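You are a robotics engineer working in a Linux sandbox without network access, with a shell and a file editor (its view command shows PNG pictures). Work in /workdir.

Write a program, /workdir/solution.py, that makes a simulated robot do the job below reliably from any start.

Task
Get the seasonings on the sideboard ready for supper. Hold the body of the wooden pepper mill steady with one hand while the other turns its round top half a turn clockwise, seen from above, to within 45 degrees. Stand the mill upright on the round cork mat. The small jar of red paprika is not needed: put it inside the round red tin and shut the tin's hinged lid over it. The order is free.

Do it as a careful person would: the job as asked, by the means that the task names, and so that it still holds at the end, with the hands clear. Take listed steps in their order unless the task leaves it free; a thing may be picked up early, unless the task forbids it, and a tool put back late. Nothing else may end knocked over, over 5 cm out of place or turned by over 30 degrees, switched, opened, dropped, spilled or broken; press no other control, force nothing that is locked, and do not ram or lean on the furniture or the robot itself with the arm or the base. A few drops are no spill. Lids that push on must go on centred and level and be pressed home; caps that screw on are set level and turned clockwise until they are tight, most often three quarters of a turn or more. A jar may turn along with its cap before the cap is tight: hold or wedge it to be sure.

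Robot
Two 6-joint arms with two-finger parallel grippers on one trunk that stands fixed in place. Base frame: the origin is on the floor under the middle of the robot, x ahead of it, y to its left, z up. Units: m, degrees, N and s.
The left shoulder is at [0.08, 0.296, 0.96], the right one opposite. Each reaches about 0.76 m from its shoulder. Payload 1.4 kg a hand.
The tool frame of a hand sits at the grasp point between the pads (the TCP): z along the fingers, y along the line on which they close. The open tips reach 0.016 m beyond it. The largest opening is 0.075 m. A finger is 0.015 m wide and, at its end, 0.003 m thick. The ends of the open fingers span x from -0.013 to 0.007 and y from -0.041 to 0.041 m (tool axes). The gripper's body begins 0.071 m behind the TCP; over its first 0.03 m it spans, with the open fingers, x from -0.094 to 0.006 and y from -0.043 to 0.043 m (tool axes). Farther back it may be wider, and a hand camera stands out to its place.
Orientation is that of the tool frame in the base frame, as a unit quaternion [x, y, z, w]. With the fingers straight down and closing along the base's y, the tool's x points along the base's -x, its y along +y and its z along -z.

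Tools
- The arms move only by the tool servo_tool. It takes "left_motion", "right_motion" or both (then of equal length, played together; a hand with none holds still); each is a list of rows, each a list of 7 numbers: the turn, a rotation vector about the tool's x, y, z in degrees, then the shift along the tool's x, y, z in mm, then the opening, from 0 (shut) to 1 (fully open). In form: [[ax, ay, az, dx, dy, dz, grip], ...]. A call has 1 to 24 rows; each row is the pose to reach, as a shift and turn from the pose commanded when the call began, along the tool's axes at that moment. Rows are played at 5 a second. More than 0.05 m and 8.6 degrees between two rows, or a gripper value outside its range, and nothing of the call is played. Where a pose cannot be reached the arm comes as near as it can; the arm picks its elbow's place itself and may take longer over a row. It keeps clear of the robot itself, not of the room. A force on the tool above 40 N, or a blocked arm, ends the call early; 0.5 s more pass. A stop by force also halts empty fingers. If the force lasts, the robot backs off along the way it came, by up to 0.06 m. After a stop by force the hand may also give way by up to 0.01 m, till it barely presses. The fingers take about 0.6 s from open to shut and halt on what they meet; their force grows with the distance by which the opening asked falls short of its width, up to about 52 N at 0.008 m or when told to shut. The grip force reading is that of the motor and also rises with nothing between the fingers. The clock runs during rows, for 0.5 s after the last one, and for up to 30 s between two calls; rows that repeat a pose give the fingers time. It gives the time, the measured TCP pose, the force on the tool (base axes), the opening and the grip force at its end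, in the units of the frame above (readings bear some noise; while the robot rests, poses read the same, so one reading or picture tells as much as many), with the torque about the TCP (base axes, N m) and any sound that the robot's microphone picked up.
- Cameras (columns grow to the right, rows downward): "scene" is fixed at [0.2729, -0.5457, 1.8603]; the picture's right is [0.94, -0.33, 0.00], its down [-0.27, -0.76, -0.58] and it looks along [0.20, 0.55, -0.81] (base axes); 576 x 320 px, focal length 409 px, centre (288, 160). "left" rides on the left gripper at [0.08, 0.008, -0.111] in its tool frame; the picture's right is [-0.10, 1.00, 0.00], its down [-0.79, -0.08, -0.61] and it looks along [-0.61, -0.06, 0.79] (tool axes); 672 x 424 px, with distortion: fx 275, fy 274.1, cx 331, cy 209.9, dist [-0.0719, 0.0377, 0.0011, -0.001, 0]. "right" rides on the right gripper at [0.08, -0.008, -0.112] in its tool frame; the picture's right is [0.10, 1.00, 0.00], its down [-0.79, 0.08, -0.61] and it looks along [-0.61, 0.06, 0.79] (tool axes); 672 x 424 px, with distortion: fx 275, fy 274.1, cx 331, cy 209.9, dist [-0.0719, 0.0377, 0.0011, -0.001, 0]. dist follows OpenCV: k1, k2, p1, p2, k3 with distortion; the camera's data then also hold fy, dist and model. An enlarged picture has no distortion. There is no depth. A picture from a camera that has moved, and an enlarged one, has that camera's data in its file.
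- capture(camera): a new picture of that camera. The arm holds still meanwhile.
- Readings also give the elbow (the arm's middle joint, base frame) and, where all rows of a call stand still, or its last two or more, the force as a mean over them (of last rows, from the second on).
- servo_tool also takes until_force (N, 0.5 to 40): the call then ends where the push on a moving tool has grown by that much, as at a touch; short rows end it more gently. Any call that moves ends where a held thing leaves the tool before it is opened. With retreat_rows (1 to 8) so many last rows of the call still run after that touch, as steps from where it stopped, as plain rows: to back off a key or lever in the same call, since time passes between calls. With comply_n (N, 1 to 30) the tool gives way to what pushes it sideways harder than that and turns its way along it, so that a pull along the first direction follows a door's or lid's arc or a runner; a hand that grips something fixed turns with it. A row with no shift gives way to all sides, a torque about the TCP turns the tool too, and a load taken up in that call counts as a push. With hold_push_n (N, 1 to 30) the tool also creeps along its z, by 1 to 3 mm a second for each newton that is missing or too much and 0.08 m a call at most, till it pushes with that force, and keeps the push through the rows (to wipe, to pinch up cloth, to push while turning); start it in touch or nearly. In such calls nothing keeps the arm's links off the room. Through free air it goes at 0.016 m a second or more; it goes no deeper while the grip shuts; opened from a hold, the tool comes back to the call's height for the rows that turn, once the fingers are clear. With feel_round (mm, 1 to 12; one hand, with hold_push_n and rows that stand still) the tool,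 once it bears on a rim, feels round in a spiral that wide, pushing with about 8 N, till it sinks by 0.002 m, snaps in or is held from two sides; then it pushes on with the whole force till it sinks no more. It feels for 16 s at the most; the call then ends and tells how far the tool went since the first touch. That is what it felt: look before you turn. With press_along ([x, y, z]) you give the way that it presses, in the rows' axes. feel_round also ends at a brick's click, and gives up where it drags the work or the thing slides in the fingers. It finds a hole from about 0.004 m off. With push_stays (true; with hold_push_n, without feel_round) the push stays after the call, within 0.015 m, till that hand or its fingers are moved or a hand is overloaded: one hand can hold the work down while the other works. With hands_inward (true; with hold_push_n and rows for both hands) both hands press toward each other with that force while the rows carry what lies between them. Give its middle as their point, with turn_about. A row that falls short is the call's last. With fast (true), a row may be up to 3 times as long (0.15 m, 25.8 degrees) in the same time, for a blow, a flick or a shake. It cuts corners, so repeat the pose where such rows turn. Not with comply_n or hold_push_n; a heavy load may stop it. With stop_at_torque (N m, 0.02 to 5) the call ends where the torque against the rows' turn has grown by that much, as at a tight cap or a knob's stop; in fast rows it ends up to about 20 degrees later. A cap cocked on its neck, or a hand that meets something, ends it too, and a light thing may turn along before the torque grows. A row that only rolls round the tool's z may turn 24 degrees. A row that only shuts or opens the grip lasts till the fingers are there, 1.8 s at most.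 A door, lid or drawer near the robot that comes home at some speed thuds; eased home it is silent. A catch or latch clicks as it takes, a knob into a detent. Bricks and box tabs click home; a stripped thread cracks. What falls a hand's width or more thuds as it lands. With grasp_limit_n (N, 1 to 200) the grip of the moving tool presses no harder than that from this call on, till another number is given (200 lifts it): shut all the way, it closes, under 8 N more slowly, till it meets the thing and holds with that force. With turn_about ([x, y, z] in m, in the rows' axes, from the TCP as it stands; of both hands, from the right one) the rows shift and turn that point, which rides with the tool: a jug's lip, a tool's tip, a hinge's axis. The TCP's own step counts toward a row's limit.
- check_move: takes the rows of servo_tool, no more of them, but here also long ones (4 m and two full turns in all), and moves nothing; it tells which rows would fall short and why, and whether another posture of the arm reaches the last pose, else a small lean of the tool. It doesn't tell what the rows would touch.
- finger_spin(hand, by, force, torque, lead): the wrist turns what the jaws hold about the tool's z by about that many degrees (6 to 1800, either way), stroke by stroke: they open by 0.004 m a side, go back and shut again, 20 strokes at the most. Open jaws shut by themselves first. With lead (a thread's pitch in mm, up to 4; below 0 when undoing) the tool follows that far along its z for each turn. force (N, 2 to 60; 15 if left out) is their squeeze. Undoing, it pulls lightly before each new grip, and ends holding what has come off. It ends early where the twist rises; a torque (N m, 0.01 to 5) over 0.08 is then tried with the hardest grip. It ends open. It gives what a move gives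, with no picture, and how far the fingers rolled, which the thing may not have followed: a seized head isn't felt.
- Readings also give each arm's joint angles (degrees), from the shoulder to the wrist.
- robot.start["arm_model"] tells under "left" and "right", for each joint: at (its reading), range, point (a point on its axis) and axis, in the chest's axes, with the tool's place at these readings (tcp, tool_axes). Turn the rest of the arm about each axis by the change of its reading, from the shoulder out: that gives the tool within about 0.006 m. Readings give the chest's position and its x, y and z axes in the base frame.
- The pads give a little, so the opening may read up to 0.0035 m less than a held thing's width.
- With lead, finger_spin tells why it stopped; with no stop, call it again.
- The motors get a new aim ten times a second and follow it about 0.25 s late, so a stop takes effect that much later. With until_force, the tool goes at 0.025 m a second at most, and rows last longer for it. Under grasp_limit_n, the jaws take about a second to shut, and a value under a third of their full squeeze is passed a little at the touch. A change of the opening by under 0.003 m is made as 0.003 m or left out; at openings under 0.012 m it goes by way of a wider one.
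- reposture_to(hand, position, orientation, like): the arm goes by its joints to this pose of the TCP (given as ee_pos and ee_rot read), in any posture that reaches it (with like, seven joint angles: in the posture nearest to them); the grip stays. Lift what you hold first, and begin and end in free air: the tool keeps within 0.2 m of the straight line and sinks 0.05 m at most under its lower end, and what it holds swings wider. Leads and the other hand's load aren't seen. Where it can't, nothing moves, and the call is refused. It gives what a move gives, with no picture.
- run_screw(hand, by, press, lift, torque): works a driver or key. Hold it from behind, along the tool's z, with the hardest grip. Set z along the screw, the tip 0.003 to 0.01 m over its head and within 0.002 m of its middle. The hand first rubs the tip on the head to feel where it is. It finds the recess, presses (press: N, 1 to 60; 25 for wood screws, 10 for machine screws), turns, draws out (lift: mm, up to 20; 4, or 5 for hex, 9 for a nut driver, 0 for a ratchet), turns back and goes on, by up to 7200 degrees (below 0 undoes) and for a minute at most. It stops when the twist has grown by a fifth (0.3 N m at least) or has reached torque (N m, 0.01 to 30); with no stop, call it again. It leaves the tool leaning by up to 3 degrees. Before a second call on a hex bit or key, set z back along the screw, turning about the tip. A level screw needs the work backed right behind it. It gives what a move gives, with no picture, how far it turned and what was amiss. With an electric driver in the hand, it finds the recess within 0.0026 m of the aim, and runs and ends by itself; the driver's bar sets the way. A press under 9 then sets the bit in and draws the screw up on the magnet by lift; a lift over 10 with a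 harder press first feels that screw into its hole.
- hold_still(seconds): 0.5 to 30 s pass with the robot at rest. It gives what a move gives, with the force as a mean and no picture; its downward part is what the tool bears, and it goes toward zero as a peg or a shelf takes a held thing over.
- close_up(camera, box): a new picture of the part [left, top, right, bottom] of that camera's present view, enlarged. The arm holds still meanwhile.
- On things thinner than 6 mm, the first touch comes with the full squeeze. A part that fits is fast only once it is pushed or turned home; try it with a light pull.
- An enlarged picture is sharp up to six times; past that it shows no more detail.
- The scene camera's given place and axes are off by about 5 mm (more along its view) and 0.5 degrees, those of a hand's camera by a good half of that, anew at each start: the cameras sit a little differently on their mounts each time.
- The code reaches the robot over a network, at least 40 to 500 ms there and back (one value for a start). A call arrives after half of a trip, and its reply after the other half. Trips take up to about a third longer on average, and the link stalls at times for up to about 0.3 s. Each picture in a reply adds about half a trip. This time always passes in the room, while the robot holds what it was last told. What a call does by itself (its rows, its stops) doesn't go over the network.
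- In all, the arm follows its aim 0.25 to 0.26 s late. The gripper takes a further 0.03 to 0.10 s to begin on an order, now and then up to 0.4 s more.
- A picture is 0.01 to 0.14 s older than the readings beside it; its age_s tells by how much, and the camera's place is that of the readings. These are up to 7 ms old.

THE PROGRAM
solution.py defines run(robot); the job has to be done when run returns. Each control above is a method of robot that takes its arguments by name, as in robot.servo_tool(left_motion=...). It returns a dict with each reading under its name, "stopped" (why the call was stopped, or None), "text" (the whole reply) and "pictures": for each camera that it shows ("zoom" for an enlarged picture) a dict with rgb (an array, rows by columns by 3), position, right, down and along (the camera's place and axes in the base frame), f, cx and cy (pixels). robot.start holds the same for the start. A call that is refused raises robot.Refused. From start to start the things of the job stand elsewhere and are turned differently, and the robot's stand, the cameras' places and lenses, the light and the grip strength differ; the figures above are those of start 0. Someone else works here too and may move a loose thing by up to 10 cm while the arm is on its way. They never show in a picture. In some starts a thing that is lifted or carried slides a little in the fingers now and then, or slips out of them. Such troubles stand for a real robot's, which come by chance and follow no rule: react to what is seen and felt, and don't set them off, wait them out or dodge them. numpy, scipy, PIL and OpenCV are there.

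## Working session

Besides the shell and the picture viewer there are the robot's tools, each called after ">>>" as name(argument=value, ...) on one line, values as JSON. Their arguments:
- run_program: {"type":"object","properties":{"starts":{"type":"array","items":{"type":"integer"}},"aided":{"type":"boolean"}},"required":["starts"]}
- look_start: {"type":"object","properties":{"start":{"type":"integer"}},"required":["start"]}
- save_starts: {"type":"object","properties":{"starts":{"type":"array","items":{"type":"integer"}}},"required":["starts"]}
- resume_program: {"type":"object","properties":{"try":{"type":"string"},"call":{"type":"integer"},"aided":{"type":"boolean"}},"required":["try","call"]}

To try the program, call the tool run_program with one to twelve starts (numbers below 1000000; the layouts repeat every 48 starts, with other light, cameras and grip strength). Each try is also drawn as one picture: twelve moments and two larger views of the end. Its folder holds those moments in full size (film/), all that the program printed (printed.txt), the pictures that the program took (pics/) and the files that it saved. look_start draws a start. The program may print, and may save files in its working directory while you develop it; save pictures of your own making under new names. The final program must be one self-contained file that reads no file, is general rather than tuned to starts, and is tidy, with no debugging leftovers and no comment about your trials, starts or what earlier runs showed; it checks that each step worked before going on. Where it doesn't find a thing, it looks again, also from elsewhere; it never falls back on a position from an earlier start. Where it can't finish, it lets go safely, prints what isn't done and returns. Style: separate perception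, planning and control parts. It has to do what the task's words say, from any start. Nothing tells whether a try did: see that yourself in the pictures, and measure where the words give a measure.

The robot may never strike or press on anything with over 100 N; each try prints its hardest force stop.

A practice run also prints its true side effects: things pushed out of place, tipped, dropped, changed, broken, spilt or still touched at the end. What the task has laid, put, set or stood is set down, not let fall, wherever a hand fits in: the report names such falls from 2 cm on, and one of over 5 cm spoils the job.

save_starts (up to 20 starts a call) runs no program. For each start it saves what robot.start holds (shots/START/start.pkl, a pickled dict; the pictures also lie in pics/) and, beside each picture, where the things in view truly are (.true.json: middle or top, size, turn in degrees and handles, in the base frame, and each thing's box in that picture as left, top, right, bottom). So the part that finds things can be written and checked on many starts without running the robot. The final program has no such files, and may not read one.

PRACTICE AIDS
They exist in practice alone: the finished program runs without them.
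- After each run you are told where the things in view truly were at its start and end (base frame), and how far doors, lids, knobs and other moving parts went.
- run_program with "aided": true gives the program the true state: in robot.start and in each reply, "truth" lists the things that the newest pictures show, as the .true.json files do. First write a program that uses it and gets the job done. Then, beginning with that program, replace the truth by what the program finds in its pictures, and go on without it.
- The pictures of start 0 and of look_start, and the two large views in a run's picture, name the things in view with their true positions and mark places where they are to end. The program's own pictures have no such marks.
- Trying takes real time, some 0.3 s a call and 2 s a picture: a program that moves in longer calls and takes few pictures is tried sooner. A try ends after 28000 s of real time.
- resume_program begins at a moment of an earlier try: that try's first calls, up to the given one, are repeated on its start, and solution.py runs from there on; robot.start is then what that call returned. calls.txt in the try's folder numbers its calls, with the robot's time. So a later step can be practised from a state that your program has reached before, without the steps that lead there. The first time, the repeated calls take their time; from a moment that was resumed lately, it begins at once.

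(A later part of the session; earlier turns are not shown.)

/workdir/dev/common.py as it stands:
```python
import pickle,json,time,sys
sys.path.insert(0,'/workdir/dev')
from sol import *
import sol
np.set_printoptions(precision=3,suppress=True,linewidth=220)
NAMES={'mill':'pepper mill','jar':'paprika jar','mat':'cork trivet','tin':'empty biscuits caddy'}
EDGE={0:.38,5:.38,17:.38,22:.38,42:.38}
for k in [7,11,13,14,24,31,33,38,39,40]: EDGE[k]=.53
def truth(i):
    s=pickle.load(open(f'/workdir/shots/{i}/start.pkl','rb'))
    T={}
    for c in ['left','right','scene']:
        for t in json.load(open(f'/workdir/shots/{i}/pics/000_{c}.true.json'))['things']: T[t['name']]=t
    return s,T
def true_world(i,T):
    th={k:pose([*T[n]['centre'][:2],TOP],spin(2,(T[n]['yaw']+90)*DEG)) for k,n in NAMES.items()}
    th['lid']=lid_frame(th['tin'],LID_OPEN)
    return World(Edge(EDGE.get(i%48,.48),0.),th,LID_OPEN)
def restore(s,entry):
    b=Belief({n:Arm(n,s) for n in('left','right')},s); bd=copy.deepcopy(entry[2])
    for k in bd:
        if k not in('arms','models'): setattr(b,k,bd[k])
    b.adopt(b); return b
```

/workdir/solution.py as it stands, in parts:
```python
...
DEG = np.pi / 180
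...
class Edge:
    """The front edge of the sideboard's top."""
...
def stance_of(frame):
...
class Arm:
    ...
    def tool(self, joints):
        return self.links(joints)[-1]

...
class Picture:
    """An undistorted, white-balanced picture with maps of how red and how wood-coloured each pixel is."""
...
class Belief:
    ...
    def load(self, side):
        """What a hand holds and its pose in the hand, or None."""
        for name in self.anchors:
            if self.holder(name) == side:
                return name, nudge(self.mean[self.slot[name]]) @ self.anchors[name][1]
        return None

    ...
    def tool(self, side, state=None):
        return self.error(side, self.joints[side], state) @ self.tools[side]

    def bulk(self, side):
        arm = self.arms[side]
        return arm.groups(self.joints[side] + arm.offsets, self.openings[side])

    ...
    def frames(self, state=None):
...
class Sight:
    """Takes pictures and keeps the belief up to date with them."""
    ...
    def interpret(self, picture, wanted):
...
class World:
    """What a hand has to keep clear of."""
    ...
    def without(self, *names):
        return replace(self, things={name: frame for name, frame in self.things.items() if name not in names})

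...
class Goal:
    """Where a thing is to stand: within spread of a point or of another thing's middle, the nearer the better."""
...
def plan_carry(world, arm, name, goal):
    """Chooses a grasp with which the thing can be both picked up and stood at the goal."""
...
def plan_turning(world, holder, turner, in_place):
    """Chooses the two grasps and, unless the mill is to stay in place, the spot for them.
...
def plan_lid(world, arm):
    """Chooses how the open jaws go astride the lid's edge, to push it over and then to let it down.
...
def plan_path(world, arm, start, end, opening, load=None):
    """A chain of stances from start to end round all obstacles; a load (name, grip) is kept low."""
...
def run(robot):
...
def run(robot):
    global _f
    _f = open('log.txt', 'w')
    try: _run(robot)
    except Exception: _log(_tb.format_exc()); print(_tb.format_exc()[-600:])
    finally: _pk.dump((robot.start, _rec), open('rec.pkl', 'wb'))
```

View /workdir/runs/018_start0/film.png

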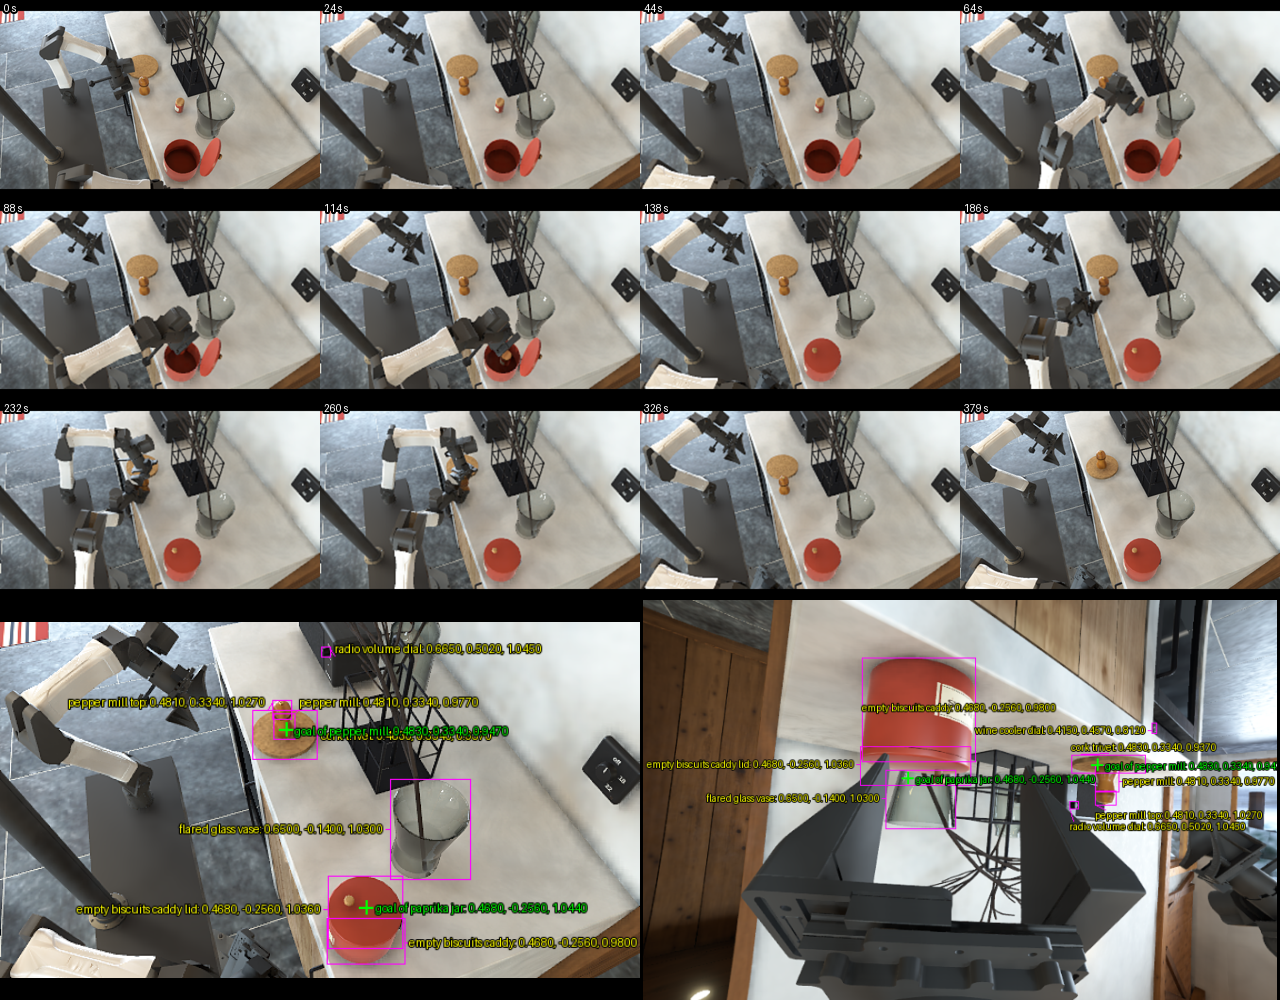

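```bash
cd /workdir; cut -c1-175 runs/018_start0/log.txt | sed -n '/== survey/,/== shut_lid/p' | grep -v TEXT | tail -38; ls -la --time-style=full-iso runs/018_start0/{solution.py,rec.pkl}; nproc
```

```text
 plan_path right margin 30.7 3.3s {}
  t59 r 23 [500, -13, 1007, 12, 41, 1] lag [ 1.7  1.6 -2.5] [-0.5 -0.1  0.2] w74.9 F [-6.9 -6.1 -2.6]  
 see 6 right ['jar'] tin(470,-254,-0) mat*(485,338,0) mill*(446,170,-0) jar*(571,4,-0) lid105 | chi1 jar 0.85/1.0 mill 0.74/0.4 mat 0.98/0.3 sway [ 0.3 -0.   0.4]
  t63 r 3 [527, -5, 1001, 12, 41, 0] lag [ 2.5  0.1 -1.7] [-0.1  0.3  0.4] w74.9 F [-5.3 -4.4 -1.8]  
 see 7 right ['jar'] tin(469,-254,-0) mat(485,338,0) mill(446,170,-0) jar*(571,4,-0) lid105 | chi6 jar 0.84/1.0 mat 1.00/0.2 sway [0.5 0.9 0.3]
  t67 r 5 [569, 4, 993, 12, 41, 0] lag [ 1.7 -1.2 -2.8] [-0.1  0.6  0.4] w74.9 F [-12.7  -8.   -5.6]  
  t68 r 1 [571, 3, 991, 13, 41, 0] lag [ 2.  -1.2 -4. ] [-0.4  0.5  0.3] w74.9 F [0.  0.5 0.4]  
  t70 r 2 [571, 3, 991, 13, 41, 0] lag [ 1.5 -1.  -4.3] [-0.4  0.4  0.1] w41.0 F [0.1 0.8 1.4]  
  t71 r 2 [569, 2, 998, 13, 43, 0] lag [ 4.6 -0.2  5.6] [ 0.5 -1.2  0. ] w41.0 F [-3.8 -2.1 -2.5]  
 see 8 right  tin(469,-254,-0) mat(485,338,0) mill(446,169,-0) jar*(567,2,8) lid105 | chi0 jar 0.83/0.7 sway [0.2 0.3 0.1] tilt 3
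 see 9 left ['tin'] tin*(469,-254,-0) mat*(485,337,0) mill*(446,170,-0) jar*(567,2,6) lid*105 | chi0 mill 0.95/1.0 jar 0.73/0.4 tin 0.82/0.9 lid 0.92/0.4 mat 0.99/1.0 sway [-0
 plan_put right margin 16.3 1.9s {'put': [489, -251, 1002, 8, 46, 0]}
 plan_path right margin 17.4 4.4s {}
  t88 r 21 [471, -232, 1103, 12, 47, 1] lag [ 2.3 -0.   7.6] [ 0.1 -1.8  0.3] w41.0 F [-3.3  0.3 -5. ]  
 see 10 right  tin*(469,-254,-0) mat(485,337,0) mill(446,169,-0) jar*(465,-233,114) lid*105 | chi0 jar 0.55/0.7 tin 0.98/0.3 lid 0.75/0.7 sway [-0.3  0.1 -0. ] tilt 7
 plan_put right margin 15.7 1.9s {'put': [490, -251, 1001, 10, 45, 0]}
  t95 r 10 [487, -249, 1001, 9, 46, 0] lag [ 3.5 -1.3 -1. ] [ 0.2 -0.8 -0. ] w41.0 F [0.6 0.4 1. ]  
  t96 r 1 [488, -250, 999, 9, 46, 0] lag [ 3.  -1.  -1.1] [ 0.3 -0.8  0.1] w41.0 F [-0.3  0.2  0.1]  
  t97 r 1 [490, -250, 997, 9, 45, 0] lag [-0.1 -1.  -3.4] [ 0.2 -0.  -0. ] w41.0 F [2.6 0.8 3.2]  
  t98 r 1 [493, -249, 997, 9, 44, 0] lag [-2.3 -1.3 -6.9] [0.1 0.7 0.1] w41.0 F [1.2 0.5 3. ]  
  t99 r 2 [491, -250, 992, 9, 45, 0] lag [-0.2 -1.1 -2. ] [0.3 0.3 0.1] w58.1 F [-1.2  0.6 -0.4]  
  t102 r 11 [473, -231, 1106, 12, 45, 0] lag [-0.4 -0.1  3.1] [ 0.1 -0.3  0. ] w58.1 F [-4.9 -0.2 -5.3]  
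== stow_jar None turned 0 [array([-0.3,  0.1, -0.2, -5.7,  1. , -3. ]), array([ 0.2,  0. , -0.1, -3.9, -1.4,  1.5])]
 see 11 right ['lid'] tin*(469,-254,-0) mat(485,338,0) mill(446,170,-0) lid*105 | chi2 tin 1.00/0.4 lid 0.78/0.7 sway [-0.3 -1.2 -0.4]
 plan_lid right margin 20.0 6.8s {'swing': [425, -272, 1069, 10, 21, -75]}
  t114 r 2 [473, -232, 1108, 12, 45, 1] lag [-0.3 -0.4  1.8] [-0.  -0.2 -0.1] w58.1 F [-0.9 -0.7 -2.3]  
 plan_path right margin 31.1 2.5s {}
  t120 r 16 [480, -390, 1142, 43, 14, 14] lag [ 1.  -3.1  0.7] [ 0.2 -0.8  0.2] w58.1 F [-4.1  5.4 -3.1]  
 see 12 right ['lid'] tin(470,-254,-0) mat(486,338,0) mill(447,170,-0) lid*105 | chi2 lid 0.68/0.8 sway [-0.6  0.7 -0.1]
  t125 r 6 [523, -354, 1135, 44, 13, 13] lag [ 2.4  0.1 -6.3] [ 0.1  0.6 -0.2] w58.1 F [ 1.6 -2.   3.9]  
  t126 r 1 [526, -355, 1128, 44, 13, 13] lag [ 1.8  0.9 -4.9] [ 0.1  0.7 -0.1] w58.1 F [-5.2  4.1 -2.7]  
  t131 r 20 [429, -271, 1061, 10, 23, -74] lag [-0.1 -0.2  2.3] [-0.2 -1.  -0.2] w37.8 F [2.2 0.  2.1]  
  t132 r 5 [385, -278, 1084, 10, 21, -75] lag [-3.2 -1.2 -3.2] [-0.3  0.4 -0.4] w37.8 F [ 0.5 -0.7 -0.7]  {'heard': 'thud'}
 plan_path right margin 20.5 0.0s {}
  t137 r 16 [272, -329, 1075, 33, 40, 0] lag [ 0.3 -0.7  2.2] [ 0.1 -0.4  0.1] w37.8 F [-0.5  5.4 -5.2]  
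 see 13 right ['lid'] tin(470,-254,-0) mat*(486,338,0) mill*(447,170,-0) lid0 | chi1 lid 0.48/0.9 tin 0.86/0.6 mill 0.75/1.0 mat 1.00/0.8 sway [ 0.1  0.4 -0.2]
 see 14 left ['lid'] tin*(470,-254,-0) mat*(486,338,0) mill*(447,170,-0) lid*-0 | chi1 mill 0.96/1.0 lid 0.59/1.0 tin 0.90/0.6 mat 0.96/1.0 sway [-0.2  0.1  0. ]
== shut_lid None turned 0 [array([-0.2,  0.1, -0.2, -5.7,  1. , -3. ]), array([ 0.2, -0. , -0.1, -3.8, -1.4,  1.5])]
-rw-r--r-- 1 agent agent 27019367 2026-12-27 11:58:58.866300932 +0000 runs/018_start0/rec.pkl
-rw-r--r-- 1 agent agent    86181 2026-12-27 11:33:56.518300932 +0000 runs/018_start0/solution.py
2
```

```bash
cd /workdir; ls -l --time-style=+%T runs/018_start0/see*.jpg | awk '{printf "%s ", $6}'; echo; ls -l --time-style=+%T runs/015_start0/see*.jpg | awk '{printf "%s ", $6}'; echo; ls -l --time-style=+%T runs/01[3-8]*/solution.py runs/01[3-8]*/film.png | awk '{print $6,$7}'; uptime; ps aux --sort=-%cpu | head -5; python -c "import threadpoolctl" ; python -c "import numpy; numpy.show_config()" | grep -i -A3 '"blas"'
```

```text
11:34:09 11:35:06 11:35:35 11:36:03 11:36:35 11:36:46 11:37:39 11:37:52 11:38:26 11:38:38 11:39:51 11:41:04 11:42:10 11:43:18 11:43:37 11:43:47 11:46:12 11:46:23 11:46:38 11:48:45 11:49:17 11:55:19 11:56:15 11:56:29 11:57:13 11:57:54 11:58:34 11:58:44 
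10:51:54 10:52:29 10:52:50 10:53:08 10:53:30 10:53:43 10:54:17 10:54:31 10:55:06 10:55:20 10:55:37 10:55:43 10:56:37 10:57:42 10:58:31 10:58:39 10:59:52 11:00:01 11:01:02 11:01:13 11:01:30 11:01:41 11:02:33 11:02:55 
00:00:00 runs/013_start0/film.png
10:40:28 runs/013_start0/solution.py
00:00:00 runs/014_start0/film.png
10:45:49 runs/014_start0/solution.py
00:00:00 runs/015_start0/film.png
10:51:46 runs/015_start0/solution.py
00:00:00 runs/016_start0/film.png
11:08:12 runs/016_start0/solution.py
00:00:00 runs/017_start0/film.png
11:20:53 runs/017_start0/solution.py
00:00:00 runs/018_start0/film.png
11:33:56 runs/018_start0/solution.py
 12:00:40 up  3:36,  0 users,  load average: 0.07, 0.10, 0.18
USER       PID %CPU %MEM    VSZ   RSS TTY      STAT START   TIME COMMAND
root      3472  0.6  0.0      0     0 ?        I    11:34   0:10 [kdamond.0]
root         1  0.2  0.2  61928 11232 ?        S<Ll 08:23   0:30 /process_api --firecracker-init --addr 0.0.0.0:2024 --max-ws-buffer-size 32768 --block-local-connections --log-vsock-port 5002 --control-vsock-port 5001 --listen-vsock-port 2024 --tcp-readiness-only --auth-required
root      3475  0.0  0.0      0     0 ?        I    11:35   0:00 [kworker/0:0-events]
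    "blas": {
      "name": "scipy-openblas",
      "found": true,
      "version": "0.3.30",Traceback (most recent call last):
  File "<string>", line 1, in <module>
    import threadpoolctl
ModuleNotFoundError: No module named 'threadpoolctl'
numpy/__config__.py:155: UserWarning: Install `pyyaml` for better output
  warnings.warn("Install `pyyaml` for better output", stacklevel=1)
```

```bash
cd /workdir; for r in runs/010_* runs/012_*; do echo $r $(ls -l --time-style=+%T $r/solution.py $r/*.pkl | awk '{print $6}') $(tail -1 $r/calls.txt); done; cat > dev/prof.py <<'E'
from common import *
import cProfile,pstats,resource
s,rec=pickle.load(open('/workdir/runs/018_start0/rec.pkl','rb'))
def tm(n,f):
    r0=resource.getrusage(0); t=time.process_time(); r=f(); r1=resource.getrusage(0); print(n,'%.2f sys %.2f faults %d'%(time.process_time()-t,r1.ru_stime-r0.ru_stime,r1.ru_minflt-r0.ru_minflt), getattr(r,'margin','')); return r
def W(k):
    b=restore(s,rec[k]); return b,World(Edge(*rec[k][4]),b.frames(),b.lid_angle)
def main():
    b,w=W(5); L,R=b.arms.values()
    p=tm('carry',lambda:plan_carry(w,R,'jar',Goal('tin',.03,.05)))
    tm('lid',lambda:plan_lid(w.without('jar'),R))
    b,w=W(15); L,R=b.arms.values()
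    tm('turn',lambda:plan_turning(w,R,L,True)); tm('turn',lambda:plan_turning(w,L,R,False))
    b,w=W(19); L,R=b.arms.values()
    w.other_arm=b.bulk('right') if hasattr(sol,'NEW') else tuple(np.concatenate(x) for x in zip(*b.bulk('right')))
    tm('path',lambda:plan_path(w,L,np.array([.269,.334,1.08,-33*DEG,40*DEG,0]),stance_of(b.tool('left')),.066))
    for k in (0,5,10,17,19):
        b=restore(s,rec[k]); S=Sight.__new__(Sight); S.belief=b; S.edge=rec[k][4] and Edge(*rec[k][4])
        tm('see',lambda:S.interpret(Picture(*rec[k][:2]),rec[k][3]))
if len(sys.argv)>1:
    cProfile.run('main()','/tmp/p'); pstats.Stats('/tmp/p').sort_stats('tottime').print_stats(14)
else: main()
E
cd dev; python prof.py; OMP_NUM_THREADS=1 OPENBLAS_NUM_THREADS=1 python prof.py 1 | cut -c1-150
```

```text
runs/010_start48 10:07:03 10:06:26 10 10.2 s capture
runs/010_start59 10:34:22 10:07:02 10:06:23 10 10.6 s capture
runs/010_start70 10:34:29 10:08:13 10:07:38 10 12.4 s capture
runs/010_start74 10:34:32 10:07:05 10:06:27 10 10.5 s capture
runs/010_start78 10:07:02 10:06:25 10 9.9 s capture
runs/010_start83 10:34:25 10:08:13 10:07:35 10 13.0 s capture
runs/012_start48 10:33:28 10:32:39 10:29:10 70 80.9 s capture
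runs/012_start78 10:33:13 10:32:12 10:29:08 70 68.5 s capture
carry 2.62 sys 0.46 faults 29692 0.016093691178767945
lid 2.91 sys 0.16 faults 27910 0.02
turn 7.48 sys 5.65 faults 34903 0.013803692091326598
turn 7.28 sys 5.07 faults 22935 0.013402176454126082
path 13.77 sys 7.76 faults 61569 0.02349352468635323
see 5.88 sys 0.00 faults 259 
see 0.60 sys 0.06 faults 3662 
see 0.56 sys 0.00 faults 0 
see 0.62 sys 0.01 faults 216 
see 2.74 sys 0.11 faults 1741 
carry 2.57 sys 0.13 faults 29784 0.016093691178767945
lid 3.33 sys 0.22 faults 27415 0.02
turn 7.87 sys 5.52 faults 36105 0.013803692091326598
turn 6.49 sys 3.93 faults 23440 0.013402176454126082
path 8.67 sys 4.84 faults 62799 0.02349352468635323
see 5.08 sys 0.00 faults 334 
see 0.53 sys 0.03 faults 3609 
see 0.50 sys 0.00 faults 0 
see 0.42 sys 0.01 faults 0 
see 1.86 sys 0.06 faults 2204 
Sun Dec 27 12:02:21 2026    /tmp/p

         1684578 function calls (1683376 primitive calls) in 37.305 seconds

   Ordered by: internal time
   List reduced from 407 to 14 due to restriction <14>

   ncalls  tottime  percall  cumtime  percall filename:lineno(function)
       63   18.788    0.298   19.424    0.308 /workdir/dev/sol.py:835(ball_distance)
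    17381    3.046    0.000    3.116    0.000 /workdir/dev/sol.py:30(apply)
     1248    2.545    0.002    2.545    0.002 /workdir/dev/sol.py:823(_section_distance)
    18019    1.813    0.000    1.813    0.000 {method 'reduce' of 'numpy.ufunc' objects}
      280    0.835    0.003   13.407    0.048 /workdir/dev/sol.py:870(distance)
     3733    0.589    0.000    0.589    0.000 {remap}
     5504    0.516    0.000    1.296    0.000 /workdir/dev/sol.py:288(project)
     2440    0.495    0.000    0.495    0.000 {method 'choose' of 'numpy.ndarray' objects}
     1328    0.481    0.000    1.602    0.001 /workdir/dev/sol.py:327(contour)
      280    0.428    0.002    2.154    0.008 /workdir/dev/sol.py:829(lid_distance)
     1015    0.325    0.000    4.433    0.004 /workdir/dev/sol.py:657(scores)
    26446    0.263    0.000    0.580    0.000 /workdir/dev/sol.py:17(pose)
      369    0.232    0.001    1.548    0.004 /workdir/dev/sol.py:237(balls)
```

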